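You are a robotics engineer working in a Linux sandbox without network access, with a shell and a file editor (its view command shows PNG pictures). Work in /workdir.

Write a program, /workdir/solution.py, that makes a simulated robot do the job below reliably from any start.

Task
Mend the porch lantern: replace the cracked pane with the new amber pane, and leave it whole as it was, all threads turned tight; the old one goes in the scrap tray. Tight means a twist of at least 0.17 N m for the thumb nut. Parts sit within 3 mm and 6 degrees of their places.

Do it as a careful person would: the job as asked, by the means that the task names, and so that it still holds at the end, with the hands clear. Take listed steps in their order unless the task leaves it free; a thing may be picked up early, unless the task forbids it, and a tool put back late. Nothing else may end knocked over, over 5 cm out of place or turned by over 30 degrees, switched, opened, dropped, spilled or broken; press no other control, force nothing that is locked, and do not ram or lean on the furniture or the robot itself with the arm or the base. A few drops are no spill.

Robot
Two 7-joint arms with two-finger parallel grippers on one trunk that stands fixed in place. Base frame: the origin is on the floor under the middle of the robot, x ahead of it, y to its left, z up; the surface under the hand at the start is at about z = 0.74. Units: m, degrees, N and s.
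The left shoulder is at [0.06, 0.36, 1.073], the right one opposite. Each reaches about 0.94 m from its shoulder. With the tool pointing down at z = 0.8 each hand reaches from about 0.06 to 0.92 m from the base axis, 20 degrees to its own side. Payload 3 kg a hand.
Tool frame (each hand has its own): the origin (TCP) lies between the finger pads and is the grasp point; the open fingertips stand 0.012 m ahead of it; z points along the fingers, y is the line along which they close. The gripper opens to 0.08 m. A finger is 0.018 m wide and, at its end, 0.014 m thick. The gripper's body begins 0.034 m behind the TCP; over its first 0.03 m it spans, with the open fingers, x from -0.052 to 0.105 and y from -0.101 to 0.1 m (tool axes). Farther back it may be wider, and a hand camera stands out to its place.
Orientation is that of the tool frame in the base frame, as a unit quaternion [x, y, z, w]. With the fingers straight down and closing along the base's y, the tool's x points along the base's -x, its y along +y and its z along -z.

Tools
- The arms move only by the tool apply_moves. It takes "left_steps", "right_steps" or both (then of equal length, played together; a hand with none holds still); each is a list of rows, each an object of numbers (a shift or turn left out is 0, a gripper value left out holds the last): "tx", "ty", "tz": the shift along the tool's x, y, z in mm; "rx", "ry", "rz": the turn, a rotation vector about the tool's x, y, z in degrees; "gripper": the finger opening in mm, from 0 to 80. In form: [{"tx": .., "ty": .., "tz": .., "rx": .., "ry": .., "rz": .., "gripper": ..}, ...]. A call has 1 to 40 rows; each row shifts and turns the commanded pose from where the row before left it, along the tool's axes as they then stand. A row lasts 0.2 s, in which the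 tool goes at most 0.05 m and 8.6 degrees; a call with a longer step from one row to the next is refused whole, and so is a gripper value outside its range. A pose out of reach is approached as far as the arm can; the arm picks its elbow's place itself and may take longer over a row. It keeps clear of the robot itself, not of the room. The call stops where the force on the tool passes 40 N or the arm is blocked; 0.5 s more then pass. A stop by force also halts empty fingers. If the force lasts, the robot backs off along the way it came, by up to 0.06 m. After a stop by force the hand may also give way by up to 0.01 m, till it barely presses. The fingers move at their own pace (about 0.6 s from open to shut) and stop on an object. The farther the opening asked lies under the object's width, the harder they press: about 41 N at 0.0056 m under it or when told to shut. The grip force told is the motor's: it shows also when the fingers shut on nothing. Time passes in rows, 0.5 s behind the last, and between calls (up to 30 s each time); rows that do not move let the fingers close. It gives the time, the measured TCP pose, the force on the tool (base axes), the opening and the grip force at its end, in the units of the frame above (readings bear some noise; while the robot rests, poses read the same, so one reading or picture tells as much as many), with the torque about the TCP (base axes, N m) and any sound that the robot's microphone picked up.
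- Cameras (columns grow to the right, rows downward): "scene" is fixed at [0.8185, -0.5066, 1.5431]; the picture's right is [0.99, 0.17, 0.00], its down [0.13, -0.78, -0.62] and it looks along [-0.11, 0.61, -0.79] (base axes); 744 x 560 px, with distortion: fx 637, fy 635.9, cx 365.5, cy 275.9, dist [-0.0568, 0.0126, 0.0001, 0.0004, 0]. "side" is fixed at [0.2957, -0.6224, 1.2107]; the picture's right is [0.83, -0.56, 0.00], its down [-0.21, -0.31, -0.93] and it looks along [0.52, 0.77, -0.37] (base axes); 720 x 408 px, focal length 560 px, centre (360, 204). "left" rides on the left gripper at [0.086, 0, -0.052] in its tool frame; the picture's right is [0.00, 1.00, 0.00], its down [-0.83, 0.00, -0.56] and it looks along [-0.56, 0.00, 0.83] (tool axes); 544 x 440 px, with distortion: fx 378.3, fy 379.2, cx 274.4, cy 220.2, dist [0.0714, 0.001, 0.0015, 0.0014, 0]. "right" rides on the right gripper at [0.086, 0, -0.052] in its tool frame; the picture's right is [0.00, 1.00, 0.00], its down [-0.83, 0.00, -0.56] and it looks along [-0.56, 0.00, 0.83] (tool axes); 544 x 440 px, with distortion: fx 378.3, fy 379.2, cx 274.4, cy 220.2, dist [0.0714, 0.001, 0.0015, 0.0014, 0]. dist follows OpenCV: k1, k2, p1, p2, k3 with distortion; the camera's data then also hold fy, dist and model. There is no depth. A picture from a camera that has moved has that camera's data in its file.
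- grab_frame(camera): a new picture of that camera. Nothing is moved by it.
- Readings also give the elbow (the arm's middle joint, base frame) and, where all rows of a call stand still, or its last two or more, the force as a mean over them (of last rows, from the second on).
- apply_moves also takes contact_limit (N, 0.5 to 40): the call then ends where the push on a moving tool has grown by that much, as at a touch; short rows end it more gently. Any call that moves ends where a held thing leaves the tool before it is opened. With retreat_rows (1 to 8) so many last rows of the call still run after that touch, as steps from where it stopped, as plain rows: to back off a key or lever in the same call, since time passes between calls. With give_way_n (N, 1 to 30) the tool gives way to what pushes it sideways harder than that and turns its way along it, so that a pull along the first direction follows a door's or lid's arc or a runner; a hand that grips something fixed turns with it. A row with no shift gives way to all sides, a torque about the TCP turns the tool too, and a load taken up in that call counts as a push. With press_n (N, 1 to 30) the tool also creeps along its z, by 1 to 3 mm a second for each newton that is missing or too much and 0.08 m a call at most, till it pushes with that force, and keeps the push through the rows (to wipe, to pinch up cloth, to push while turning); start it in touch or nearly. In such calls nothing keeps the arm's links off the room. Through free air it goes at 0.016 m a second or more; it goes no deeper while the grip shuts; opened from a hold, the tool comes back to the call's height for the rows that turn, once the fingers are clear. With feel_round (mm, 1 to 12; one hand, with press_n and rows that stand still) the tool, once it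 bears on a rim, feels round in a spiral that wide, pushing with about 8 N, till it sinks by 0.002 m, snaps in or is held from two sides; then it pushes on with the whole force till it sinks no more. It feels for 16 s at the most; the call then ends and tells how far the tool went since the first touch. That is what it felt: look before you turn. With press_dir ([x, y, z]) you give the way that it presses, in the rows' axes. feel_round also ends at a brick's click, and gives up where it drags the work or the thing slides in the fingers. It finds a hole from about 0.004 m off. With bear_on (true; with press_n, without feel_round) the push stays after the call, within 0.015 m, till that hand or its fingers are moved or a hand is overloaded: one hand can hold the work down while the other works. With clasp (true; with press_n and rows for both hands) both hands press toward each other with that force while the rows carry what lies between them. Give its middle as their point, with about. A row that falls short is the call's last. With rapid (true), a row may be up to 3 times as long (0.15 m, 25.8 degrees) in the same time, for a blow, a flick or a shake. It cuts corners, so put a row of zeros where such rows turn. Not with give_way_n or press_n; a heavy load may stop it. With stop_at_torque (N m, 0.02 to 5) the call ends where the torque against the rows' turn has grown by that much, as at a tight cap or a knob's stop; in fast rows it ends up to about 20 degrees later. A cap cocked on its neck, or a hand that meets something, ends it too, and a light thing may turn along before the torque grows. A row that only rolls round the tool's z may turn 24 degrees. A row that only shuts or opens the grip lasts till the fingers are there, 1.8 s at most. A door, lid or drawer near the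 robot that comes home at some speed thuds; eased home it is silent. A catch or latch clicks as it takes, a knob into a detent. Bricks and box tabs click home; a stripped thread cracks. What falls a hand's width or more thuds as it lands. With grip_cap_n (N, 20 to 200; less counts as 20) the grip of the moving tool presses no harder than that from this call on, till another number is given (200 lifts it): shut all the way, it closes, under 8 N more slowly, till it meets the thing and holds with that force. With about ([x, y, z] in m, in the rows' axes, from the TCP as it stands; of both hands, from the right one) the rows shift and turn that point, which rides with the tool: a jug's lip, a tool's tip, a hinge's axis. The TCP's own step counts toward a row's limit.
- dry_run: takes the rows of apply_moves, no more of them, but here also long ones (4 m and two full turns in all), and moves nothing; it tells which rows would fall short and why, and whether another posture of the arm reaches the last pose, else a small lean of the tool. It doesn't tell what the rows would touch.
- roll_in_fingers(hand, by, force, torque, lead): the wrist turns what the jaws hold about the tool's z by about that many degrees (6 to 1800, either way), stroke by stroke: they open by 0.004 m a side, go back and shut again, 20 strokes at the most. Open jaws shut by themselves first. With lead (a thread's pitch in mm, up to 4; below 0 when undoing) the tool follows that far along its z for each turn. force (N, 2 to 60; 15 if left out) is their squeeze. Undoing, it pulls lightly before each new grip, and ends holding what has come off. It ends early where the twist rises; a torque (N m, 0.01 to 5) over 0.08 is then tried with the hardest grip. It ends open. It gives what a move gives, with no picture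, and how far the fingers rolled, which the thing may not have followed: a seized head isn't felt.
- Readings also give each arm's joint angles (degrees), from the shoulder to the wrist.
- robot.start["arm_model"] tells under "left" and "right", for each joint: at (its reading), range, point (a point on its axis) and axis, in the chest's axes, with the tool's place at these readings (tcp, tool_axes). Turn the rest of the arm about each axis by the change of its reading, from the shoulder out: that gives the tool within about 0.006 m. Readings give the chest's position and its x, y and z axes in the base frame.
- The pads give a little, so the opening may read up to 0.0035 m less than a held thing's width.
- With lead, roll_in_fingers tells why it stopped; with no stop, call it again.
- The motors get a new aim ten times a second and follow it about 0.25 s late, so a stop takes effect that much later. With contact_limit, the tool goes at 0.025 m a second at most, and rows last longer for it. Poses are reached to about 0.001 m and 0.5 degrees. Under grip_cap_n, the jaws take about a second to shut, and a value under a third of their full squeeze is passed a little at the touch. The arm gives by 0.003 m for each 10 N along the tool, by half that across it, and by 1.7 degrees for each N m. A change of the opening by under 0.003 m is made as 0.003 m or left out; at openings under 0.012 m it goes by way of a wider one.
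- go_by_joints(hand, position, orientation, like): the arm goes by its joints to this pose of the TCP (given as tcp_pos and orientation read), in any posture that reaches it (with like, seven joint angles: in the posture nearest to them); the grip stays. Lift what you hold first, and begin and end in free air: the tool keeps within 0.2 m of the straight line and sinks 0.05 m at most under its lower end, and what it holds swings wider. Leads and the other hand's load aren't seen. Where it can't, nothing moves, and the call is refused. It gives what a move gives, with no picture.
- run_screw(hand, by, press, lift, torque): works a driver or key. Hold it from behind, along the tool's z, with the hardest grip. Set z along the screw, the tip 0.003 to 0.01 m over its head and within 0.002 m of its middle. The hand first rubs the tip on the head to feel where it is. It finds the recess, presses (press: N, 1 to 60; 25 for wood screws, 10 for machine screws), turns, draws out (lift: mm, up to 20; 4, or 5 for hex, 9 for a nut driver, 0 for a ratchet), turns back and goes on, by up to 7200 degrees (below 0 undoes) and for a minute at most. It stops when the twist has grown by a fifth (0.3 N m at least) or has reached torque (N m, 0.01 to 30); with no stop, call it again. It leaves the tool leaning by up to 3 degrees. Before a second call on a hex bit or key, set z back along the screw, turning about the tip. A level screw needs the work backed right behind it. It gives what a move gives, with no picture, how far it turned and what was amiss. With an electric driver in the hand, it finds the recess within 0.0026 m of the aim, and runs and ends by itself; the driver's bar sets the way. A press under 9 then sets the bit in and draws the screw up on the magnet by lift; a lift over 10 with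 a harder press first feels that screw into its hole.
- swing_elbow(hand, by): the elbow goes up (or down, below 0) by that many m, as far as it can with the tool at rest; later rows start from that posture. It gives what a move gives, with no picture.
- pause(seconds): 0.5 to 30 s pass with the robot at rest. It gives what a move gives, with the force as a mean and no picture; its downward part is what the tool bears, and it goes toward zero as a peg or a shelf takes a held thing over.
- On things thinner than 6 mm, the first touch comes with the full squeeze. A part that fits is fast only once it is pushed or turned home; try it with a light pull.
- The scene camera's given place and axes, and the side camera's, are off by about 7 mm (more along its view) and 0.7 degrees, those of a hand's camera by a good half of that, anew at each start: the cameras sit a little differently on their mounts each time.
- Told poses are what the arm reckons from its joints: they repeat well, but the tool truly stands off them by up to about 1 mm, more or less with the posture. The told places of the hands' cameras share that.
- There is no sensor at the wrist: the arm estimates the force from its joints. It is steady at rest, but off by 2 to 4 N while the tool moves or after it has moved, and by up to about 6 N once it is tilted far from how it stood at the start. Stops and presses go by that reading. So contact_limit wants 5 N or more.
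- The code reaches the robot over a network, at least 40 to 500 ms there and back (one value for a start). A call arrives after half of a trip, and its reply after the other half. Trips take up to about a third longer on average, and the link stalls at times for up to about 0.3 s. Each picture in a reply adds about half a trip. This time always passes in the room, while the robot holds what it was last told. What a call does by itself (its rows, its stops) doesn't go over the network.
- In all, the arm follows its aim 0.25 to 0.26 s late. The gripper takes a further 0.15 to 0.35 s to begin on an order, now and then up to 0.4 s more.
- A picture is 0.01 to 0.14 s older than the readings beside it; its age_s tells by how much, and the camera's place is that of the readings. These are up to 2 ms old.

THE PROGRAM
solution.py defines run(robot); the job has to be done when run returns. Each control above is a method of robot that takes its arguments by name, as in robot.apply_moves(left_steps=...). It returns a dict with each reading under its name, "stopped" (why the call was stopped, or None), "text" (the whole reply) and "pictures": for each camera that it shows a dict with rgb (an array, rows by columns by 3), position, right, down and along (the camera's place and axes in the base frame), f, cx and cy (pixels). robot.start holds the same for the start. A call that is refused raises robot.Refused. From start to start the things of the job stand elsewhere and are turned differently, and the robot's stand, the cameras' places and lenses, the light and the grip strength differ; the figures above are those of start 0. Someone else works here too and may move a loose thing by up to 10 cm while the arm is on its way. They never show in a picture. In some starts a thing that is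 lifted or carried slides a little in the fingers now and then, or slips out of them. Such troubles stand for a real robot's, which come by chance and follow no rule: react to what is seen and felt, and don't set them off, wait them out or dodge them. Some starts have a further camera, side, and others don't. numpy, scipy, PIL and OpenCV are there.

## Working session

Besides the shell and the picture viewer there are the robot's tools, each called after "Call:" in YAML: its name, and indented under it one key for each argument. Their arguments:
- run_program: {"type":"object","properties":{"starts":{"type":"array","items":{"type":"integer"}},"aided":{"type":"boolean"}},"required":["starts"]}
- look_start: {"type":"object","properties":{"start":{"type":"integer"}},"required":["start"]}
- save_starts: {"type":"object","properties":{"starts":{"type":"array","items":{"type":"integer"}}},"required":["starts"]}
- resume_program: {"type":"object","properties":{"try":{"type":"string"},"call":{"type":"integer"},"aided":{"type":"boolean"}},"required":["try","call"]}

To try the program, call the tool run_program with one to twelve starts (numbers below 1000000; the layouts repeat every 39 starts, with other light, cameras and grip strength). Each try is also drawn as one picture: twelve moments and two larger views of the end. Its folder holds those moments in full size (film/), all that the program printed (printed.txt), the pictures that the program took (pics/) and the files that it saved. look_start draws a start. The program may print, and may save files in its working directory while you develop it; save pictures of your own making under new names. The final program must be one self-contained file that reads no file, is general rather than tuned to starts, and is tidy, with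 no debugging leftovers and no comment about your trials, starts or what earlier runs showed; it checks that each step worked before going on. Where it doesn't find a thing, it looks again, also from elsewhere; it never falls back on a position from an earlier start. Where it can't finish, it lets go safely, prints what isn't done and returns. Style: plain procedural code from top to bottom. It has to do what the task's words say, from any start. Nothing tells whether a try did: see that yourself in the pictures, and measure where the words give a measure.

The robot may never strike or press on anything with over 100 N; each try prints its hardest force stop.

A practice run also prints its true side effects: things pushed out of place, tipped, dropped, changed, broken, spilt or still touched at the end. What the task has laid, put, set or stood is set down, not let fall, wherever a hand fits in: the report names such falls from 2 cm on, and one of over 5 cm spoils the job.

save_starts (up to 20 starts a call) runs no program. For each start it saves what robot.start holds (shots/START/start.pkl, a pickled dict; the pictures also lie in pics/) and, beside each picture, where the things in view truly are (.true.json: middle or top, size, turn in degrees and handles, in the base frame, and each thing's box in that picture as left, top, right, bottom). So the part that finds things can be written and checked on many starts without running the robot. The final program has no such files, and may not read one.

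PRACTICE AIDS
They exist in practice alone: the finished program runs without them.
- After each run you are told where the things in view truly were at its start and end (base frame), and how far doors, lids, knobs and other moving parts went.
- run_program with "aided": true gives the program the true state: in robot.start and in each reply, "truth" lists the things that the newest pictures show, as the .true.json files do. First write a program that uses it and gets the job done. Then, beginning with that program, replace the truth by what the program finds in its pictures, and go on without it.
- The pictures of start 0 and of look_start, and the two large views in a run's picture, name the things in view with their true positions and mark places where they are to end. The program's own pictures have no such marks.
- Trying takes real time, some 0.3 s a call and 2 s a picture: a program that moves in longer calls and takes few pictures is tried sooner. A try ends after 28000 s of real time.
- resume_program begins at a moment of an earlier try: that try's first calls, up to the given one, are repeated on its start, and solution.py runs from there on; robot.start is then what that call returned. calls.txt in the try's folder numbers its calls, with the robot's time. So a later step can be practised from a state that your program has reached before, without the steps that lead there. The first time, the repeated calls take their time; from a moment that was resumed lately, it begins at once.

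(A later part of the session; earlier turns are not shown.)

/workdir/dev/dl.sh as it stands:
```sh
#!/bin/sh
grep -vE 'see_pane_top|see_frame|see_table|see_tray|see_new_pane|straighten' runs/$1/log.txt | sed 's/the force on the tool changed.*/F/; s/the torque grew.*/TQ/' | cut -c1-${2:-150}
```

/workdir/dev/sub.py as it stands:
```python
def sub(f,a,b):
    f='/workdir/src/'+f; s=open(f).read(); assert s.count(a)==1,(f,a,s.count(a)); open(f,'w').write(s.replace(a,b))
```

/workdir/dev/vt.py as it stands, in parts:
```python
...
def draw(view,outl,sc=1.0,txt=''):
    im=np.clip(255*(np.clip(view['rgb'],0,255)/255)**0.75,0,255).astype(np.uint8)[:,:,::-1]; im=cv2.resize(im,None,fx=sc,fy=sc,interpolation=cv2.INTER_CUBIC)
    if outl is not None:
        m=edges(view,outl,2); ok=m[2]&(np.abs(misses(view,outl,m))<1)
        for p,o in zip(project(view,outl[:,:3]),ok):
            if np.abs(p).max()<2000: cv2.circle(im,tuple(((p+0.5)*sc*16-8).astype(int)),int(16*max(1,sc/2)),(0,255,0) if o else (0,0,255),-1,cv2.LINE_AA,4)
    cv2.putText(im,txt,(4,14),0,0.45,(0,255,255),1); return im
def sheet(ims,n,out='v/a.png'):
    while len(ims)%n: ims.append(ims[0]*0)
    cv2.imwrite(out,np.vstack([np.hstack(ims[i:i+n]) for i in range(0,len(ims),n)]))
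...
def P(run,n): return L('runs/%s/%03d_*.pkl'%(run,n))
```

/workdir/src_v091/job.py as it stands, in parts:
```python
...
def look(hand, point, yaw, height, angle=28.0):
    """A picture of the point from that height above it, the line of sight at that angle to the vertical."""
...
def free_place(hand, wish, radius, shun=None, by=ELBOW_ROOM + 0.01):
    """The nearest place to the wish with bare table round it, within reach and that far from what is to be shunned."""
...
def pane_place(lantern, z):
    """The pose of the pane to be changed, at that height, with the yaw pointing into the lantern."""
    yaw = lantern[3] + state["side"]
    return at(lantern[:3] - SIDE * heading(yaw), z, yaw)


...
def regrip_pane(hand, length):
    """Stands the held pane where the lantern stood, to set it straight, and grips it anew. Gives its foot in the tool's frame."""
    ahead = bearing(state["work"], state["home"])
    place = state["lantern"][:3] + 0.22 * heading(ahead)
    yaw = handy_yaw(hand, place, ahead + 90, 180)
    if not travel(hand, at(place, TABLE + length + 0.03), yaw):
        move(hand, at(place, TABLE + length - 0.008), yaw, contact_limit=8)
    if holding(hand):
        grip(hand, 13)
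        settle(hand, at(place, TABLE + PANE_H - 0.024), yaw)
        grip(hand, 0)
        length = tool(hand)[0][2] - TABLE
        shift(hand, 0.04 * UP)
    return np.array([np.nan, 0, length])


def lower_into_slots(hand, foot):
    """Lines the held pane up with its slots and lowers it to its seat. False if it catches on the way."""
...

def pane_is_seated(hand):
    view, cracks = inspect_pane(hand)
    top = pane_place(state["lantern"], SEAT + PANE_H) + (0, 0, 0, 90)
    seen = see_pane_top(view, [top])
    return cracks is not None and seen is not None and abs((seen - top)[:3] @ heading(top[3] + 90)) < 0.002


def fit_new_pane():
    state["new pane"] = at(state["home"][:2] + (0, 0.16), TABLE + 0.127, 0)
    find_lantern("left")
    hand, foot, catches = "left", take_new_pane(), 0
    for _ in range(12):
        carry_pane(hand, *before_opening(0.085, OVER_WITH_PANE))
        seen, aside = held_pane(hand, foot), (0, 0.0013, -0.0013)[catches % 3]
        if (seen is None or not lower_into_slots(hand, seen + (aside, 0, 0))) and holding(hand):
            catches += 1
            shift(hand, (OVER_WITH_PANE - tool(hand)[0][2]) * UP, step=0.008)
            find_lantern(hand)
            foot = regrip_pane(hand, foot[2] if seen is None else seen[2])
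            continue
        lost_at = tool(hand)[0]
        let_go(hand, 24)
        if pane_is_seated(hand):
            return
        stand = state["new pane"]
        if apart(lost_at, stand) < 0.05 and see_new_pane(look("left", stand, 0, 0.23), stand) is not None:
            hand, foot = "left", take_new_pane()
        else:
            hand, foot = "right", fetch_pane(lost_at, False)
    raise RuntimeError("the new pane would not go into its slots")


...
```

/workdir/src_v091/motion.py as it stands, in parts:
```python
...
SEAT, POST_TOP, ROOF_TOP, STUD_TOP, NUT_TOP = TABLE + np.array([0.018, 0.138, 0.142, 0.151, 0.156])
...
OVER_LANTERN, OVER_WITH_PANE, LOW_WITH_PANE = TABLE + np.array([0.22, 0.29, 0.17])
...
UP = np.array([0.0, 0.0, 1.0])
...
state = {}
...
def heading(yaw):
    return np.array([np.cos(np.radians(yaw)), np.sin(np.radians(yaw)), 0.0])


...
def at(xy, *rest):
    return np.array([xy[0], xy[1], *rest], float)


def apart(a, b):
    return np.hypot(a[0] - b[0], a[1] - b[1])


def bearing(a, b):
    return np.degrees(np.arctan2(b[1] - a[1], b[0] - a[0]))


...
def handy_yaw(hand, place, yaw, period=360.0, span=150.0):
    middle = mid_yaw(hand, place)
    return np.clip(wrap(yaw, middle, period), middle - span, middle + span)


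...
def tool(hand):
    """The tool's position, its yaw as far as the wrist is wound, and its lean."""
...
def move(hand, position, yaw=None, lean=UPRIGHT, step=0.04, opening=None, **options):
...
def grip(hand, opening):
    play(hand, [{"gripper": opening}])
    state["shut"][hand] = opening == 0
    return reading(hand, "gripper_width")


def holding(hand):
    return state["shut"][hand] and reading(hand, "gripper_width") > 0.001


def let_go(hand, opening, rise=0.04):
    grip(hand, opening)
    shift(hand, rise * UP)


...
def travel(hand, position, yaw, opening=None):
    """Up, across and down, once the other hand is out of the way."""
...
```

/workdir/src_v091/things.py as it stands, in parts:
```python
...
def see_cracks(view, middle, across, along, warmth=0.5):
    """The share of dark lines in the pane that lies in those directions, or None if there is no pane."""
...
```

Call:
run_program:
  starts: [167,168,169,170,171,172,173,174,175,176,177,178]
  aided: true

```text
start 167: the program ran to its end; ended at 2230 s after 1033 calls; force stops 0; side effects: none; picture: runs/092_start167/film.png
truly, at the start (base frame, m): amber pane middle [0.801, 0.171, 0.807], turned -28.0 degrees; amber pane middle [0.678, -0.001, 0.817], turned 0.0 degrees; amber pane middle [0.678, 0.091, 0.817], turned -180.0 degrees; lantern roof middle [0.678, 0.045, 0.905], turned -90.0 degrees; thumb nut middle [0.632, 0.091, 0.889], turned -90.0 degrees; thumb nut middle [0.724, -0.001, 0.889], turned -90.0 degrees; cracked pane middle [0.632, 0.045, 0.817], turned -90.0 degrees; scrap tray top [0.708, -0.19, 0.744], turned -90.0 degrees; pine blank middle [0.698, 0.333, 0.749], turned 0.0 degrees; scrap tray middle [0.708, -0.19, 0.752], turned -90.0 degrees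; aluminum fence middle [0.698, 0.417, 0.766], turned 0.0 degrees; lantern frame middle [0.678, 0.045, 0.815], turned -90.0 degrees; pane stand middle [0.802, 0.174, 0.755], turned -28.0 degrees; stop peg middle [0.658, 0.468, 0.767], turned -90.0 degrees; peg holder middle [0.698, 0.44, 0.75], turned -90.0 degrees; stop peg middle [0.738, 0.468, 0.767], turned -90.0 degrees
truly, at the end (base frame, m): amber pane middle [0.633, 0.046, 0.817], turned 90.0 degrees; amber pane middle [0.679, 0.0, 0.817], turned 0.0 degrees; lantern roof middle [0.678, 0.046, 0.905], turned -90.0 degrees; thumb nut middle [0.724, 0.0, 0.889], turned 39.0 degrees; thumb nut middle [0.632, 0.092, 0.889], turned 148.0 degrees; cracked pane middle [0.725, -0.191, 0.745], turned 90.0 degrees; scrap tray top [0.708, -0.19, 0.744], turned -90.0 degrees; star knob middle [0.57, 0.545, 0.752], turned 90.0 degrees; stop peg middle [0.658, 0.468, 0.767], turned -90.0 degrees
The lantern is mended.
clock 2229.9 pics 179 cpu 117

start 168: the program ran to its end; ended at 1617 s after 825 calls; force stops 1, the hardest at 42 N; side effects: none; picture: runs/092_start168/film.png
truly, at the start (base frame, m): amber pane middle [0.712, 0.105, 0.807], turned -2.0 degrees; amber pane middle [0.728, -0.101, 0.817], turned 0.0 degrees; amber pane middle [0.728, -0.009, 0.817], turned -180.0 degrees; lantern roof middle [0.728, -0.055, 0.905], turned -90.0 degrees; thumb nut middle [0.682, -0.009, 0.889], turned -90.0 degrees; thumb nut middle [0.774, -0.101, 0.889], turned -90.0 degrees; cracked pane middle [0.682, -0.055, 0.817], turned -90.0 degrees; scrap tray top [0.758, -0.29, 0.744], turned -90.0 degrees; pane stand middle [0.712, 0.108, 0.755], turned -2.0 degrees; pine blank middle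 [0.748, 0.233, 0.749], turned 0.0 degrees; aluminum fence middle [0.748, 0.317, 0.766], turned 0.0 degrees; stop peg middle [0.708, 0.368, 0.767], turned -90.0 degrees
truly, at the end (base frame, m): amber pane middle [0.681, -0.055, 0.817], turned 90.0 degrees; lantern roof middle [0.727, -0.055, 0.905], turned -90.0 degrees; thumb nut middle [0.681, -0.009, 0.889], turned 121.0 degrees; thumb nut middle [0.773, -0.101, 0.889], turned -179.0 degrees; cracked pane middle [0.775, -0.291, 0.745], turned 90.0 degrees; scrap tray top [0.758, -0.29, 0.744], turned -90.0 degrees; star knob middle [0.62, 0.445, 0.752], turned 90.0 degrees
The lantern is mended.
clock 1616.9 pics 140 cpu 90

start 169: the program ran to its end; ended at 1926 s after 992 calls; force stops 0; side effects: none; picture: runs/092_start169/film.png
truly, at the start (base frame, m): amber pane middle [0.676, 0.179, 0.807], turned -28.0 degrees; amber pane middle [0.728, -0.001, 0.817], turned 0.0 degrees; amber pane middle [0.728, 0.091, 0.817], turned -180.0 degrees; lantern roof middle [0.728, 0.045, 0.905], turned -90.0 degrees; thumb nut middle [0.682, 0.091, 0.889], turned -90.0 degrees; thumb nut middle [0.774, -0.001, 0.889], turned -90.0 degrees; cracked pane middle [0.682, 0.045, 0.817], turned -90.0 degrees; scrap tray top [0.758, -0.19, 0.744], turned -90.0 degrees; pane stand middle [0.678, 0.181, 0.755], turned -28.0 degrees; pine blank middle [0.748, 0.333, 0.749], turned 0.0 degrees; lantern frame middle [0.728, 0.045, 0.815], turned -90.0 degrees; aluminum fence middle [0.748, 0.417, 0.766], turned 0.0 degrees; stop peg middle [0.708, 0.468, 0.767], turned -90.0 degrees; scrap tray middle [0.758, -0.19, 0.752], turned -90.0 degrees; peg holder middle [0.748, 0.44, 0.75], turned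 -90.0 degrees; stop peg middle [0.788, 0.468, 0.767], turned -90.0 degrees
truly, at the end (base frame, m): amber pane middle [0.682, 0.045, 0.817], turned 91.0 degrees; amber pane middle [0.729, 0.0, 0.817], turned 1.0 degrees; lantern roof middle [0.729, 0.046, 0.905], turned -89.0 degrees; thumb nut middle [0.682, 0.091, 0.889], turned -33.0 degrees; thumb nut middle [0.775, 0.0, 0.889], turned 66.0 degrees; cracked pane middle [0.775, -0.191, 0.745], turned 90.0 degrees; scrap tray top [0.758, -0.19, 0.744], turned -90.0 degrees; star knob middle [0.62, 0.545, 0.752], turned 90.0 degrees
The lantern is mended.
clock 1926.3 pics 159 cpu 98

start 170: the program ran to its end; ended at 1452 s after 780 calls; force stops 0; side effects: none; picture: runs/092_start170/film.png
truly, at the start (base frame, m): amber pane middle [0.754, 0.197, 0.807], turned 10.0 degrees; amber pane middle [0.678, -0.001, 0.817], turned 0.0 degrees; amber pane middle [0.678, 0.091, 0.817], turned -180.0 degrees; lantern roof middle [0.678, 0.045, 0.905], turned -90.0 degrees; thumb nut middle [0.632, 0.091, 0.889], turned -90.0 degrees; thumb nut middle [0.724, -0.001, 0.889], turned -90.0 degrees; cracked pane middle [0.632, 0.045, 0.817], turned -90.0 degrees; scrap tray top [0.708, -0.19, 0.744], turned -90.0 degrees; pine blank middle [0.698, 0.333, 0.749], turned 0.0 degrees; aluminum fence middle [0.698, 0.417, 0.766], turned 0.0 degrees; pane stand middle [0.754, 0.2, 0.755], turned 10.0 degrees; lantern frame middle [0.678, 0.045, 0.815], turned -90.0 degrees; stop peg middle [0.658, 0.468, 0.767], turned -90.0 degrees; peg holder middle [0.698, 0.44, 0.75], turned -90.0 degrees; stop peg middle [0.738, 0.468, 0.767], turned -90.0 degrees; star knob middle [0.57, 0.545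, 0.752], turned 90.0 degrees
truly, at the end (base frame, m): amber pane middle [0.631, 0.045, 0.817], turned 90.0 degrees; amber pane middle [0.678, -0.002, 0.817], turned 0.0 degrees; lantern roof middle [0.678, 0.045, 0.905], turned -90.0 degrees; thumb nut middle [0.632, 0.091, 0.889], turned 102.0 degrees; thumb nut middle [0.724, -0.001, 0.889], turned -176.0 degrees; cracked pane middle [0.725, -0.192, 0.745], turned 90.0 degrees; scrap tray top [0.708, -0.19, 0.744], turned -90.0 degrees; star knob middle [0.57, 0.545, 0.752], turned 90.0 degrees; stop peg middle [0.658, 0.468, 0.767], turned -90.0 degrees
The lantern is mended.
clock 1451.7 pics 141 cpu 92

start 171: the program ran to its end; ended at 1554 s after 842 calls; force stops 0; side effects: none; picture: runs/092_start171/film.png
truly, at the start (base frame, m): amber pane middle [0.677, 0.212, 0.807], turned -2.0 degrees; amber pane middle [0.678, -0.001, 0.817], turned 0.0 degrees; amber pane middle [0.678, 0.091, 0.817], turned -180.0 degrees; lantern roof middle [0.678, 0.045, 0.905], turned -90.0 degrees; thumb nut middle [0.632, 0.091, 0.889], turned -90.0 degrees; thumb nut middle [0.724, -0.001, 0.889], turned -90.0 degrees; cracked pane middle [0.632, 0.045, 0.817], turned -90.0 degrees; scrap tray top [0.708, -0.19, 0.744], turned -90.0 degrees; pane stand middle [0.678, 0.215, 0.755], turned -2.0 degrees; scrap tray middle [0.708, -0.19, 0.752], turned -90.0 degrees; pine blank middle [0.698, 0.333, 0.749], turned 0.0 degrees; aluminum fence middle [0.698, 0.417, 0.766], turned 0.0 degrees; stop peg middle [0.658, 0.468, 0.767], turned -90.0 degrees; lantern frame middle [0.678, 0.045, 0.815], turned -90.0 degrees; peg holder middle [0.698, 0.44, 0.75], turned -90.0 degrees; star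 knob middle [0.57, 0.545, 0.752], turned 90.0 degrees
truly, at the end (base frame, m): amber pane middle [0.631, 0.044, 0.817], turned 90.0 degrees; amber pane middle [0.677, -0.002, 0.817], turned 0.0 degrees; lantern roof middle [0.677, 0.044, 0.905], turned -90.0 degrees; thumb nut middle [0.631, 0.091, 0.889], turned 97.0 degrees; thumb nut middle [0.723, -0.002, 0.889], turned 63.0 degrees; cracked pane middle [0.725, -0.191, 0.745], turned 90.0 degrees; scrap tray top [0.708, -0.19, 0.744], turned -90.0 degrees; star knob middle [0.57, 0.545, 0.752], turned 90.0 degrees; stop peg middle [0.658, 0.468, 0.767], turned -90.0 degrees
The lantern is mended.
clock 1553.9 pics 137 cpu 93

start 172: the program ran to its end; ended at 1221 s after 692 calls; force stops 0; side effects: none; picture: runs/092_start172/film.png
truly, at the start (base frame, m): amber pane middle [0.594, 0.219, 0.807], turned 4.0 degrees; amber pane middle [0.678, -0.001, 0.817], turned 0.0 degrees; amber pane middle [0.678, 0.091, 0.817], turned -180.0 degrees; lantern roof middle [0.678, 0.045, 0.905], turned -90.0 degrees; thumb nut middle [0.632, 0.091, 0.889], turned -90.0 degrees; thumb nut middle [0.724, -0.001, 0.889], turned -90.0 degrees; cracked pane middle [0.632, 0.045, 0.817], turned -90.0 degrees; scrap tray top [0.708, -0.19, 0.744], turned -90.0 degrees; pane stand middle [0.593, 0.222, 0.755], turned 4.0 degrees; aluminum fence middle [0.698, 0.417, 0.766], turned 0.0 degrees; pine blank middle [0.698, 0.333, 0.749], turned 0.0 degrees; stop peg middle [0.658, 0.468, 0.767], turned -90.0 degrees; peg holder middle [0.698, 0.44, 0.75], turned -90.0 degrees; stop peg middle [0.738, 0.468, 0.767], turned -90.0 degrees; scrap tray middle [0.708, -0.19, 0.752], turned -90.0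 degrees; star knob middle [0.57, 0.545, 0.752], turned 90.0 degrees
truly, at the end (base frame, m): amber pane middle [0.632, 0.045, 0.817], turned 90.0 degrees; amber pane middle [0.679, -0.001, 0.817], turned 0.0 degrees; lantern roof middle [0.678, 0.045, 0.905], turned -90.0 degrees; thumb nut middle [0.632, 0.091, 0.889], turned 107.0 degrees; thumb nut middle [0.724, 0.0, 0.889], turned 50.0 degrees; cracked pane middle [0.725, -0.191, 0.745], turned 90.0 degrees; scrap tray top [0.708, -0.19, 0.744], turned -90.0 degrees; star knob middle [0.57, 0.545, 0.752], turned 90.0 degrees; stop peg middle [0.658, 0.468, 0.767], turned -90.0 degrees
The lantern is mended.
clock 1220.7 pics 115 cpu 86

start 173: the program ran to its end; ended at 1553 s after 661 calls; force stops 0; side effects: lantern frame was pushed out of place; lantern cracked was dropped, not set down; picture: runs/092_start173/film.png
truly, at the start (base frame, m): amber pane middle [0.793, 0.333, 0.807], turned -4.0 degrees; amber pane middle [0.678, 0.099, 0.817], turned 0.0 degrees; amber pane middle [0.678, 0.191, 0.817], turned -180.0 degrees; lantern roof middle [0.678, 0.145, 0.905], turned -90.0 degrees; thumb nut middle [0.632, 0.191, 0.889], turned -90.0 degrees; thumb nut middle [0.724, 0.099, 0.889], turned -90.0 degrees; cracked pane middle [0.632, 0.145, 0.817], turned -90.0 degrees; scrap tray top [0.708, -0.09, 0.744], turned -90.0 degrees; scrap tray middle [0.708, -0.09, 0.752], turned -90.0 degrees; pine blank middle [0.698, 0.433, 0.749], turned 0.0 degrees; lantern frame middle [0.678, 0.145, 0.815], turned -90.0 degrees; aluminum fence middle [0.698, 0.517, 0.766], turned 0.0 degrees; lantern leaflet middle [0.925, -0.017, 0.873], turned -86.0 degrees; stop peg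 middle [0.658, 0.568, 0.767], turned -90.0 degrees; peg holder middle [0.698, 0.54, 0.75], turned -90.0 degrees
truly, at the end (base frame, m): amber pane middle [0.793, 0.333, 0.807], turned -4.0 degrees; amber pane middle [0.443, 0.146, 0.817], turned -178.0 degrees; amber pane middle [0.399, 0.098, 0.817], turned -88.0 degrees; amber pane middle [0.447, 0.054, 0.817], turned 2.0 degrees; lantern roof middle [0.362, -0.087, 0.767], turned 91.0 degrees; thumb nut middle [0.434, 0.311, 0.747], turned 173.0 degrees; thumb nut middle [0.508, 0.3, 0.747], turned 158.0 degrees; cracked pane middle [0.795, -0.213, 0.753], turned 13.0 degrees; scrap tray top [0.707, -0.104, 0.744], turned -83.0 degrees; star knob middle [0.57, 0.645, 0.752], turned 90.0 degrees; stop peg middle [0.658, 0.568, 0.767], turned -90.0 degrees; aluminum fence middle [0.698, 0.517, 0.766], turned 0.0 degrees
Stopped, as the dropped pane could not be picked up. Not done: scrap old pane, fit new pane, put roof on, put nuts on, put lantern back
clock 1552.4 pics 135 cpu 130

start 174: the program ran to its end; ended at 1830 s after 980 calls; force stops 0; side effects: none; picture: runs/092_start174/film.png
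truly, at the start (base frame, m): amber pane middle [0.775, 0.282, 0.807], turned -29.0 degrees; amber pane middle [0.678, 0.049, 0.817], turned 0.0 degrees; amber pane middle [0.724, 0.095, 0.817], turned 90.0 degrees; amber pane middle [0.678, 0.141, 0.817], turned -180.0 degrees; lantern roof middle [0.678, 0.095, 0.905], turned -90.0 degrees; thumb nut middle [0.632, 0.141, 0.889], turned -90.0 degrees; thumb nut middle [0.724, 0.049, 0.889], turned -90.0 degrees; cracked pane middle [0.632, 0.095, 0.817], turned -90.0 degrees; scrap tray top [0.708, -0.14, 0.744], turned -90.0 degrees; scrap tray middle [0.708, -0.14, 0.752], turned -90.0 degrees; pine blank middle [0.698, 0.383, 0.749], turned 0.0 degrees; aluminum fence middle [0.698, 0.467, 0.766], turned 0.0 degrees; lantern frame middle [0.678, 0.095, 0.815], turned -90.0 degrees; stop peg middle [0.658, 0.518, 0.767], turned -90.0 degrees; peg holder middle [0.698, 0.49, 0.75], turned -90.0 degrees; lantern leaflet middle [0.924, -0.072, 0.873], turned -92.0 degrees
truly, at the end (base frame, m): amber pane middle [0.633, 0.096, 0.817], turned 90.0 degrees; amber pane middle [0.68, 0.05, 0.817], turned 0.0 degrees; amber pane middle [0.726, 0.096, 0.817], turned 90.0 degrees; lantern roof middle [0.679, 0.096, 0.905], turned -90.0 degrees; thumb nut middle [0.634, 0.142, 0.889], turned 118.0 degrees; thumb nut middle [0.726, 0.05, 0.889], turned -154.0 degrees; cracked pane middle [0.725, -0.142, 0.745], turned 90.0 degrees; scrap tray top [0.708, -0.14, 0.744], turned -90.0 degrees; star knob middle [0.57, 0.595, 0.752], turned 90.0 degrees; stop peg middle [0.658, 0.518, 0.767], turned -90.0 degrees
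The lantern is mended.
clock 1829.9 pics 165 cpu 101

start 175: the program ran to its end; ended at 1445 s after 632 calls; force stops 0; side effects: lantern frame was pushed out of place; picture: runs/092_start175/film.png
truly, at the start (base frame, m): amber pane middle [0.695, 0.287, 0.807], turned -14.0 degrees; amber pane middle [0.678, 0.099, 0.817], turned 0.0 degrees; amber pane middle [0.724, 0.145, 0.817], turned 90.0 degrees; amber pane middle [0.678, 0.191, 0.817], turned -180.0 degrees; lantern roof middle [0.678, 0.145, 0.905], turned -90.0 degrees; thumb nut middle [0.632, 0.191, 0.889], turned -90.0 degrees; thumb nut middle [0.724, 0.099, 0.889], turned -90.0 degrees; cracked pane middle [0.632, 0.145, 0.817], turned -90.0 degrees; scrap tray top [0.708, -0.09, 0.744], turned -90.0 degrees; scrap tray middle [0.708, -0.09, 0.752], turned -90.0 degrees
truly, at the end (base frame, m): amber pane middle [0.561, 0.267, 0.927], turned -32.0 degrees; amber pane middle [0.505, 0.244, 0.817], turned -123.0 degrees; amber pane middle [0.519, 0.181, 0.817], turned -33.0 degrees; amber pane middle [0.582, 0.194, 0.817], turned 57.0 degrees; lantern roof middle [0.364, -0.084, 0.767], turned -131.0 degrees; thumb nut middle [0.432, 0.31, 0.747], turned 157.0 degrees; thumb nut middle [0.491, 0.354, 0.747], turned 157.0 degrees; cracked pane middle [0.725, -0.092, 0.745], turned 90.0 degrees; scrap tray top [0.708, -0.09, 0.744], turned -90.0 degrees; stop peg middle [0.658, 0.568, 0.767], turned -90.0 degrees; aluminum fence middle [0.698, 0.517, 0.766], turned 0.0 degrees
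Stopped, as the roof could not be set aside. Not done: put roof on, put nuts on, put lantern back
clock 1444.9 pics 125 cpu 140

start 176: the program ran to its end; ended at 1295 s after 740 calls; force stops 0; side effects: none; picture: runs/092_start176/film.png
truly, at the start (base frame, m): amber pane middle [0.594, 0.19, 0.807], turned 7.0 degrees; amber pane middle [0.678, -0.051, 0.817], turned 0.0 degrees; amber pane middle [0.678, 0.041, 0.817], turned -180.0 degrees; lantern roof middle [0.678, -0.005, 0.905], turned -90.0 degrees; thumb nut middle [0.632, 0.041, 0.889], turned -90.0 degrees; thumb nut middle [0.724, -0.051, 0.889], turned -90.0 degrees; cracked pane middle [0.632, -0.005, 0.817], turned -90.0 degrees; scrap tray top [0.708, -0.24, 0.744], turned -90.0 degrees; pane stand middle [0.594, 0.193, 0.755], turned 7.0 degrees; scrap tray middle [0.708, -0.24, 0.752], turned -90.0 degrees; lantern frame middle [0.678, -0.005, 0.815], turned -90.0 degrees
truly, at the end (base frame, m): amber pane middle [0.631, -0.006, 0.817], turned 91.0 degrees; lantern roof middle [0.678, -0.006, 0.905], turned -90.0 degrees; thumb nut middle [0.631, 0.04, 0.889], turned 97.0 degrees; thumb nut middle [0.724, -0.051, 0.889], turned 40.0 degrees; cracked pane middle [0.725, -0.243, 0.745], turned 90.0 degrees; scrap tray top [0.708, -0.24, 0.744], turned -90.0 degrees
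The lantern is mended.
clock 1295.2 pics 116 cpu 88

start 177: the program ran to its end; ended at 1496 s after 716 calls; force stops 0; side effects: lantern cracked was dropped, not set down; picture: runs/092_start177/film.png
truly, at the start (base frame, m): amber pane middle [0.781, 0.274, 0.807], turned 23.0 degrees; amber pane middle [0.728, 0.049, 0.817], turned 0.0 degrees; amber pane middle [0.728, 0.141, 0.817], turned -180.0 degrees; lantern roof middle [0.728, 0.095, 0.905], turned -90.0 degrees; thumb nut middle [0.682, 0.141, 0.889], turned -90.0 degrees; thumb nut middle [0.774, 0.049, 0.889], turned -90.0 degrees; cracked pane middle [0.682, 0.095, 0.817], turned -90.0 degrees; scrap tray top [0.758, -0.14, 0.744], turned -90.0 degrees; scrap tray middle [0.758, -0.14, 0.752], turned -90.0 degrees
truly, at the end (base frame, m): amber pane middle [0.681, 0.094, 0.817], turned 91.0 degrees; amber pane middle [0.728, 0.05, 0.817], turned 1.0 degrees; amber pane middle [0.727, 0.142, 0.817], turned -179.0 degrees; lantern roof middle [0.728, 0.095, 0.905], turned -90.0 degrees; thumb nut middle [0.681, 0.141, 0.889], turned 80.0 degrees; thumb nut middle [0.774, 0.05, 0.889], turned 70.0 degrees; cracked pane middle [0.754, -0.14, 0.745], turned 90.0 degrees; scrap tray top [0.758, -0.14, 0.744], turned -90.0 degrees; star knob middle [0.62, 0.595, 0.752], turned 90.0 degrees
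The lantern is mended.
clock 1495.9 pics 118 cpu 84

start 178: the program ran to its end; ended at 1630 s after 953 calls; force stops 0; side effects: none; picture: runs/092_start178/film.png
truly, at the start (base frame, m): amber pane middle [0.663, 0.271, 0.807], turned -32.0 degrees; amber pane middle [0.678, 0.049, 0.817], turned 0.0 degrees; amber pane middle [0.678, 0.141, 0.817], turned -180.0 degrees; lantern roof middle [0.678, 0.095, 0.905], turned -90.0 degrees; thumb nut middle [0.632, 0.141, 0.889], turned -90.0 degrees; thumb nut middle [0.724, 0.049, 0.889], turned -90.0 degrees; cracked pane middle [0.632, 0.095, 0.817], turned -90.0 degrees; scrap tray top [0.708, -0.14, 0.744], turned -90.0 degrees; pane stand middle [0.665, 0.273, 0.755], turned -32.0 degrees; pine blank middle [0.698, 0.383, 0.749], turned 0.0 degrees; lantern frame middle [0.678, 0.095, 0.815], turned -90.0 degrees; aluminum fence middle [0.698, 0.467, 0.766], turned 0.0 degrees; stop peg middle [0.658, 0.518, 0.767], turned -90.0 degrees; peg holder middle [0.698, 0.49, 0.75], turned -90.0 degrees; stop peg middle [0.738, 0.518, 0.767], turned -90.0 degrees; scrap tray middle [0.708, -0.14, 0.752], turned -90.0 degrees
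truly, at the end (base frame, m): amber pane middle [0.632, 0.095, 0.817], turned 90.0 degrees; lantern roof middle [0.679, 0.095, 0.905], turned -90.0 degrees; thumb nut middle [0.632, 0.142, 0.889], turned -131.0 degrees; thumb nut middle [0.725, 0.05, 0.889], turned -70.0 degrees; cracked pane middle [0.725, -0.14, 0.745], turned 90.0 degrees; scrap tray top [0.708, -0.14, 0.744], turned -90.0 degrees
The lantern is mended.
clock 1630.0 pics 166 cpu 98
```

```bash
cd /workdir && for d in runs/092_*; do echo "${d#runs/092_start}: $(grep -c INJECTED $d/log.txt) inj $(grep -c 'left the tool' $d/log.txt) nat"; done | tr '\n' ';'; echo; echo == 175; sh dev/dl.sh 092_start175 125 | sed -n '/> fit_new_pane/,$p' | grep -vE 'None|see_loose_panes|see_flat|\] y.* F$' | head -52; echo == 173;  sh dev/dl.sh 092_start173 125 | sed -n '/> scrap_old_pane/,$p' | grep -E 'INJ|left the|find_loose_pane #|> slide' | cut -c1-95 | head -14
```

```text
167: 4 inj 0 nat;168: 2 inj 1 nat;169: 1 inj 2 nat;170: 3 inj 1 nat;171: 2 inj 1 nat;172: 1 inj 0 nat;173: 4 inj 0 nat;174: 3 inj 2 nat;175: 3 inj 2 nat;176: 0 inj 0 nat;177: 1 inj 1 nat;178: 4 inj 2 nat;
== 175
> fit_new_pane t843
 > take_new_pane t858
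  grasp ok t880 [0.6941 0.2847 0.8433] w0.0026
 take_new_pane #74 [-0.0003 -0.0001 0.0953]
INJECTED pane t886 [0.5684 0.2040 1.0292]
 pane_is_seated #76 False
 > fetch_pane t899 [0.5684 0.2040 1.0292] False
  > pick_up_pane t917 [0.5684 0.2040 1.0292] False
   > find_loose_pane t929 [0.5684 0.2040 1.0292] False
    see_cracks #81 0
   find_loose_pane #81 ([0.5548 0.2058 0.7514],[-0.0281 0.9859 -0.1648 0.9996 0.0283 -0.0014 0.0033 -0.1647 -0.9863])
   > slide_pane t942 [0.5748 0.2059 0.7514] [0.6648 0.2067 0.7514] 180.5
   > slide_pane t968 [0.6213 0.2057 0.8780] [0.5664 0.0980] 181.6 -40 70
   > slide_pane t993 [0.5663 0.0993 0.8780] [0.5386 0.0704] 142 -13.96 70
   > slide_pane t1012 [0.5389 0.0682 0.7401] [0.5276 -0.1614] 127.6 -48.72 70
   > slide_pane t1052 [0.5277 -0.1596 0.7401] [0.4276 -0.2364] 104.1 0.02258 70
   > scoop_pane t1077 [0.4294 -0.2344 0.7402 80.0]
   scoop_pane #86 [0.0000 0.0000 0.0970]
  pick_up_pane #86 [0.0000 0.0000 0.0970]
 fetch_pane #86 [0.0000 0.0000 0.0970]
 held_pane #87 [-0.0011 0.0012 0.0970]
 > lower_into_slots t1110 right [-0.0011 0.0012 0.0970]
INJECTED pane t1118 [0.4853 0.2000 0.9800]
 lower_into_slots #88 False
  see_cracks #90 0.1698
 pane_is_seated #90 False
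 > fetch_pane t1135 [0.4853 0.2000 0.9800] False
  see_cracks #93 0
  grasp ok t1169 [0.5637 0.1698 0.8584] w0.0026
 fetch_pane #94 [0.0000 0.0000 0.1010]
 held_pane #95 [-0.0053 0.0003 0.1010]
 > lower_into_slots t1177 right [-0.0053 0.0003 0.1010]
 lower_into_slots #97 True
  see_cracks #99 0
 pane_is_seated #99 True
> put_roof_on t1228
 see_roof #100 [0.3606 -0.0850 0.7401 149.0] q0.88 T:roof d[-2.4, -0.0] z0.767 y-121 t0
 see_roof #101 [0.3607 -0.0850 0.7402 149.0] q0.96 T:roof d[-2.3, 0.0] z0.767 y-121 t0
 see_roof #103 [0.3616 -0.0852 0.7401 149.0] q0.95 T:roof d[-1.4, -0.2] z0.767 y-121 t0
 grasp ok t1264 [0.3614 -0.0854 0.7781] w0.0329
 see_held_roof #104 [0.5295 0.2013 0.9218 145.2] T:roof d[-1.5, 0.3] z0.948 y-125 t0
 ! t1291 r [0.5327 0.1975 0.9256] y57 w0.0329 feel
 see_roof #105 [0.5343 0.1926 0.8686 146.1] q0.64 T:roof d[1.3, -2.4] z0.912 y-124 t7
 free_place #106 [0.3626 -0.0850]
 > park_roof t1304 [0.3626 -0.0850]
  see_roof #107 [0.5338 0.1927 0.8687 146.0] q0.61 T:roof d[0.8, -2.3] z0.912 y-124 t7
  grasp MISS t1313 [0.5339 0.1933 0.9599] w0.064
  see_roof #109 [0.5342 0.1924 0.8685 146.1] q0.61 T:roof d[1.2, -2.6] z0.912 y-124 t7
  grasp MISS t1322 [0.5348 0.1925 0.9607] w0.064
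  see_roof #111 [0.5340 0.1926 0.8686 146.1] q0.62 T:roof d[1.0, -2.4] z0.912 y-124 t7
  grasp MISS t1332 [0.5342 0.1922 0.9593] w0.064
  see_roof #113 [0.5340 0.1925 0.8687 146.1] q0.62 T:roof d[1.0, -2.5] z0.912 y-124 t7
== 173
INJECTED pane t672 [0.5756 0.1052 1.0295]
   find_loose_pane #67 ([0.6700 0.1053 0.7414],[0.0214 -0.9998 -0.0004 -0.9998 -0.0214 -0.0000 
   > slide_pane t720 [0.6701 0.1056 0.8780] [0.5730 -0.0023] 181.1 -40 70
   > slide_pane t762 [0.5727 -0.0011 0.8780] [0.5462 -0.0287] 141.4 -13.36 70
   > slide_pane t780 [0.5485 -0.0272 0.7401] [0.5286 -0.1598] 129 -48.51 70
   > slide_pane t803 [0.5285 -0.1587 0.7400] [0.4286 -0.2348] 107.9 -0.2092 70
INJECTED pane t862 [0.7060 -0.0871 0.9091]
   find_loose_pane #78 ([0.7849 -0.1813 0.7604],[-0.9696 -0.2424 -0.0324 -0.2411 0.9258 0.2913 
   > slide_pane t899 [0.7871 -0.2012 0.7604] [0.7971 -0.2348 0.7604] 96.34
   find_loose_pane #81 ([0.7845 -0.1811 0.7599],[-0.9711 -0.2364 -0.0342 -0.2361 0.9287 0.2860 
   > slide_pane t935 [0.7869 -0.2010 0.7599] [0.7976 -0.2348 0.7599] 96.83
   find_loose_pane #84 ([0.7882 -0.2110 0.7582],[0.9680 0.2476 -0.0400 0.2487 -0.9272 0.2801 0.
   > slide_pane t972 [0.7910 -0.2308 0.7582] [0.8037 -0.2348 0.7582] 98.13
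   find_loose_pane #87 ([0.7882 -0.2110 0.7586],[-0.9680 -0.2484 -0.0367 -0.2484 0.9263 0.2831 
```

```bash
cd /workdir && python3 - <<'E'
exec(open('dev/vt.py').read())
A=[]
for n in (88,89,90,93,94,99,105,107,125):
    v,d,h=P('092_start175',n)
    A.append(draw(v,None,0.68,' %d'%n))
    print(n,d['state']['lantern'],[(t['name'][-5:],t['centre'],t['yaw'],t['tilt']) for t in d['truth'] if t['name'] in('amber pane','lantern frame') and 'centre' in t and (t['name']!='amber pane' or t['tilt']>1 or t['centre'][2]>0.82)])
sheet(A,3)
E
sh dev/dl.sh 092_start175 125 | tail -12
```

```text
88 [   0.44    0.2     0.88 -178.27] [(' pane', [0.484, 0.202, 0.98], -88.0, 180), ('frame', [0.438, 0.2, 0.815], 92.0, 0)]
89 [   0.44    0.2     0.88 -178.34] [(' pane', [0.485, 0.213, 0.926], -88.0, 166), ('frame', [0.438, 0.2, 0.815], 92.0, 0)]
90 [   0.44    0.2     0.88 -178.4 ] [(' pane', [0.545, 0.243, 0.926], -33.0, 165), ('frame', [0.527, 0.195, 0.815], 146.0, 0)]
93 [   0.53    0.2     0.88 -213.82] [(' pane', [0.545, 0.243, 0.926], -33.0, 165), ('frame', [0.527, 0.195, 0.815], 146.0, 0)]
94 [   0.53    0.2     0.88 -213.82] [(' pane', [0.545, 0.243, 0.926], -33.0, 165), ('frame', [0.527, 0.195, 0.815], 146.0, 0)]
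99 [   0.53    0.2     0.88 -214.43] [(' pane', [0.549, 0.249, 0.927], -33.0, 166), ('frame', [0.53, 0.202, 0.815], 146.0, 0)]
105 [   0.53    0.2     0.88 -214.43] [(' pane', [0.561, 0.267, 0.927], -32.0, 166), ('frame', [0.543, 0.219, 0.815], 147.0, 0)]
107 [   0.53    0.2     0.88 -214.43] [(' pane', [0.561, 0.267, 0.927], -32.0, 166), ('frame', [0.543, 0.219, 0.815], 147.0, 0)]
125 [   0.53    0.2     0.88 -214.43] [(' pane', [0.561, 0.267, 0.927], -32.0, 166), ('frame', [0.543, 0.219, 0.815], 147.0, 0)]
  see_askew_roof #121 [0.5288 0.1970 0.8854 145.8 0.2294 -7.2] T:roof d[-4.2, 2.0] z0.912 y-124 t7
  see_askew_roof #122 [0.5293 0.1962 0.8852 145.9 -0.0010 -7.5] T:roof d[-3.7, 1.2] z0.912 y-124 t7
  grasp ok t1389 [0.5331 0.1932 0.9236] w0.0333
   ! t1395 r [0.3923 -0.0361 0.9601] y60 w0.0 the held thing left the tool; the commanded pose is 
  set_down #122 False
  see_roof #123 [0.4124 -0.0027 0.7401 138.5] q0.93 T:roof d[-1.6, 0.3] z0.767 y-131 t0
  see_roof #124 [0.4123 -0.0024 0.7402 138.5] q0.95 T:roof d[-1.7, 0.6] z0.767 y-131 t0
  see_roof #125 [0.4129 -0.0024 0.7403 138.5] q0.92 T:roof d[-1.1, 0.6] z0.767 y-131 t0
  grasp ok t1419 [0.4124 -0.0022 0.7786] w0.0329
   ! t1435 r [0.3641 -0.0849 0.7783] y60 w0.0329 F
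  set_down #125 True
> withdraw t1438
```

View /workdir/v/a.png

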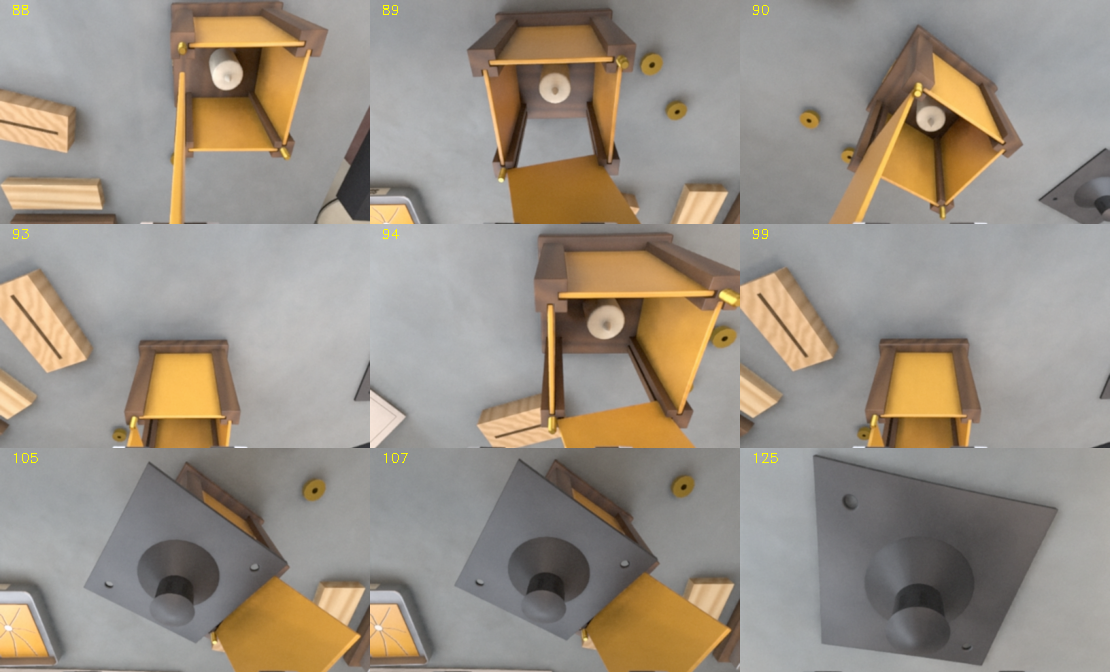

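```bash
cd /workdir && cat > /tmp/e.py <<'E'
exec(open('dev/sub.py').read())
sub('job.py','''def pane_is_seated(hand):
''','''def retake_wedged_pane(hand):
    """Grips anew a pane that has slipped and sticks up out of its slots. False if there is none."""
    slot = pane_place(state["lantern"], POST_TOP + 0.035)
    if apart(tool(hand)[0], slot) > 0.06:
        return False
    let_go(hand, 44, OVER_WITH_PANE + 0.01 - tool(hand)[0][2])
    if see_cracks(look(hand, slot, slot[3] + 180, 0.22), slot[:3], heading(slot[3] + 90), UP) is None:
        return False
    yaw = handy_yaw(hand, slot, slot[3] - 90, 180)
    travel(hand, at(slot, OVER_WITH_PANE), yaw)
    move(hand, at(slot, STUD_TOP + 0.015), yaw, contact_limit=6)
    return 0.001 < grip(hand, 0) < 0.005


def pane_is_seated(hand):
''')
sub('job.py','''        if (seen is None or not lower_into_slots(hand, seen + (aside, 0, 0))) and holding(hand):
''','''        lowered = seen is not None and lower_into_slots(hand, seen + (aside, 0, 0))
        if not lowered and (holding(hand) or retake_wedged_pane(hand)):
''')
E
python3 /tmp/e.py; awk '$2>1112 && $2<1124' runs/092_start175/calls.txt | cut -c1-110; python3 dev/res.py 092_start175 88 'hand="right"; state["shut"][hand]=False
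ok=retake_wedged_pane(hand); log("RETAKE",ok,tool(hand)[0])
shift(hand, (OVER_WITH_PANE - tool(hand)[0][2]) * UP, step=0.008)
find_lantern(hand)
foot = regrip_pane(hand, 0.097)
carry_pane(hand, *before_opening(0.085, OVER_WITH_PANE))
seen=held_pane(hand, foot)
lower_into_slots(hand, seen); let_go(hand,24); print(pane_is_seated(hand))'
```

```text
473 1112.5 s apply_moves
474 1113.6 s apply_moves
475 1114.7 s apply_moves
476 1115.0 s grab_frame
477 1116.7 s apply_moves
478 1118.2 s apply_moves
479 1119.7 s apply_moves
480 1121.2 s apply_moves
481 1122.3 s apply_moves
1741 solution.py
call ['476', '1115.0'] clock 1114.7
```

Call:
resume_program:
  try: "092_start175"
  call: 478
  aided: true

```text
start 175: the program ran to its end; ended at 1167 s after 28 calls; force stops 0; side effects: lantern frame was pushed out of place; picture: runs/093_start175/film.png
truly, at the start (base frame, m): amber pane middle [0.695, 0.287, 0.807], turned -14.0 degrees; amber pane middle [0.678, 0.099, 0.817], turned 0.0 degrees; amber pane middle [0.724, 0.145, 0.817], turned 90.0 degrees; amber pane middle [0.678, 0.191, 0.817], turned -180.0 degrees; lantern roof middle [0.678, 0.145, 0.905], turned -90.0 degrees; thumb nut middle [0.632, 0.191, 0.889], turned -90.0 degrees; thumb nut middle [0.724, 0.099, 0.889], turned -90.0 degrees; cracked pane middle [0.632, 0.145, 0.817], turned -90.0 degrees; scrap tray top [0.708, -0.09, 0.744], turned -90.0 degrees; scrap tray middle [0.708, -0.09, 0.752], turned -90.0 degrees
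truly, at the end (base frame, m): amber pane middle [0.568, 0.086, 0.781], turned 71.0 degrees; amber pane middle [0.437, 0.247, 0.817], turned -178.0 degrees; amber pane middle [0.392, 0.198, 0.817], turned -88.0 degrees; amber pane middle [0.439, 0.154, 0.817], turned 2.0 degrees; lantern roof middle [0.363, -0.085, 0.767], turned -121.0 degrees; thumb nut middle [0.432, 0.31, 0.747], turned 157.0 degrees; thumb nut middle [0.491, 0.354, 0.747], turned 157.0 degrees; cracked pane middle [0.725, -0.092, 0.745], turned 90.0 degrees; scrap tray top [0.708, -0.09, 0.744], turned -90.0 degrees; pane stand middle [0.696, 0.289, 0.755], turned -14.0 degrees; lantern frame middle [0.438, 0.2, 0.815], turned 92.0 degrees; pine blank middle [0.698, 0.433, 0.749], turned 0.0 degrees; aluminum fence middle [0.698, 0.517, 0.766], turned 0.0 degrees; peg holder middle [0.698, 0.54, 0.75], turned -90.0 degrees; scrap tray middle [0.708, -0.09, 0.752], turned -90.0 degrees; star knob middle [0.57, 0.645, 0.752], turned 90.0 degrees
Traceback (most recent call last):
  File "solution.py", line 1739, in run
    try: _run(robot)
         ~~~~^^^^^^^
  File "solution.py", line 1675, in run
    lower_into_slots(hand, seen); let_go(hand,24); print(pane_is_seated(hand))
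    ~~~~~~~~~~~~~~~~^^^^^^^^^^^^
  File "solution.py", line 1709, in w
    try: r=g(*a,**k)
           ~^^^^^^^^
  File "solution.py", line 1566, in lower_into_slots
    goal = slot[:3] - pointing_down(yaw) @ foot
                      ~~~~~~~~~~~~~~~~~~~^~~~~~
ValueError: matmul: Input operand 1 does not have enough dimensions (has 0, gufunc core with signature (n?,k),(k,m?)->(n?,m?) requires 1)

clock 1167.1 pics 2 cpu 1
```

```bash
cd /workdir && sh dev/dl.sh 093_start175 125 | tail -20
```

```text
see_cracks #1 0
! t1137 r [0.4837 0.2022 0.9592] y92 w0.0444 F
RETAKE True [0.4834 0.2017 0.9593]
> regrip_pane t1145 right 0.097
regrip_pane #2 [nan 0.0000 0.1864]
held_pane #2 None
> lower_into_slots t1167 right None
```

```bash
cd /workdir && cat > /tmp/e.py <<'E'
exec(open('dev/sub.py').read())
sub('job.py','''    """Stands the held pane where the lantern stood, to set it straight, and grips it anew. Gives its foot in the tool's frame."""
    ahead = bearing(state["work"], state["home"])
    place = state["lantern"][:3] + 0.22 * heading(ahead)
    yaw = handy_yaw(hand, place, ahead + 90, 180)
''','''    """Stands the held pane on the table to set it straight, and grips it anew. Gives its foot in the tool's frame."""
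    lantern = state["lantern"]
    place = free_place(hand, lantern[:2] + (0.2, -0.05 if hand == "right" else 0), 0.05, lantern)
    yaw = handy_yaw(hand, place, bearing(lantern, place) + 90, 180)
''')
E
python3 /tmp/e.py; python3 dev/res.py 092_start175 88 'hand="right"; state["shut"][hand]=False
ok=retake_wedged_pane(hand); log("RETAKE",ok,tool(hand)[0])
shift(hand, (OVER_WITH_PANE - tool(hand)[0][2]) * UP, step=0.008)
find_lantern(hand)
foot = regrip_pane(hand, 0.097)
carry_pane(hand, *before_opening(0.085, OVER_WITH_PANE))
seen=held_pane(hand, foot)
lower_into_slots(hand, seen); let_go(hand,24); print(pane_is_seated(hand))'
```

```text
1741 solution.py
call ['476', '1115.0'] clock 1114.7
```

Call:
resume_program:
  try: "092_start175"
  call: 478
  aided: true

```text
start 175: the program ran to its end; ended at 1190 s after 35 calls; force stops 0; side effects: lantern frame was pushed out of place; picture: runs/094_start175/film.png
truly, at the start (base frame, m): amber pane middle [0.695, 0.287, 0.807], turned -14.0 degrees; amber pane middle [0.678, 0.099, 0.817], turned 0.0 degrees; amber pane middle [0.724, 0.145, 0.817], turned 90.0 degrees; amber pane middle [0.678, 0.191, 0.817], turned -180.0 degrees; lantern roof middle [0.678, 0.145, 0.905], turned -90.0 degrees; thumb nut middle [0.632, 0.191, 0.889], turned -90.0 degrees; thumb nut middle [0.724, 0.099, 0.889], turned -90.0 degrees; cracked pane middle [0.632, 0.145, 0.817], turned -90.0 degrees; scrap tray top [0.708, -0.09, 0.744], turned -90.0 degrees; scrap tray middle [0.708, -0.09, 0.752], turned -90.0 degrees
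truly, at the end (base frame, m): amber pane middle [0.575, 0.246, 0.741], turned -90.0 degrees; amber pane middle [0.436, 0.246, 0.817], turned -178.0 degrees; amber pane middle [0.392, 0.198, 0.817], turned -88.0 degrees; amber pane middle [0.439, 0.154, 0.817], turned 2.0 degrees; lantern roof middle [0.363, -0.085, 0.767], turned -121.0 degrees; thumb nut middle [0.432, 0.31, 0.747], turned 157.0 degrees; thumb nut middle [0.491, 0.354, 0.747], turned 157.0 degrees; cracked pane middle [0.725, -0.092, 0.745], turned 90.0 degrees; scrap tray top [0.708, -0.09, 0.744], turned -90.0 degrees; lantern frame middle [0.438, 0.2, 0.815], turned 92.0 degrees; pane stand middle [0.696, 0.289, 0.755], turned -14.0 degrees; pine blank middle [0.698, 0.433, 0.749], turned 0.0 degrees; star knob middle [0.57, 0.645, 0.752], turned 90.0 degrees; aluminum fence middle [0.698, 0.517, 0.766], turned 0.0 degrees; scrap tray middle [0.708, -0.09, 0.752], turned -90.0 degrees; stop peg middle [0.658, 0.568, 0.767], turned -90.0 degrees
False
ok
clock 1189.5 pics 6 cpu 2
```

```bash
cd /workdir && sh dev/dl.sh 094_start175 125 | tail -20
```

```text
see_cracks #1 0
! t1138 r [0.4829 0.2028 0.9593] y92 w0.0444 F
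RETAKE True [0.4826 0.2022 0.9594]
> regrip_pane t1146 right 0.097
 free_place #3 [0.6241 0.0880]
 ! t1162 r [0.6237 0.0882 0.8411] y59 w0.0026 F
regrip_pane #3 [nan 0.0000 0.0947]
held_pane #4 [0.0136 0.0004 0.0947]
> lower_into_slots t1174 right [0.0136 0.0004 0.0947]
 ! t1176 r [0.4825 0.2145 1.0160] y92 w0.0 the held thing left the tool; the commanded pose is 
lower_into_slots #4 False
 see_cracks #6 None
pane_is_seated #6 False
```

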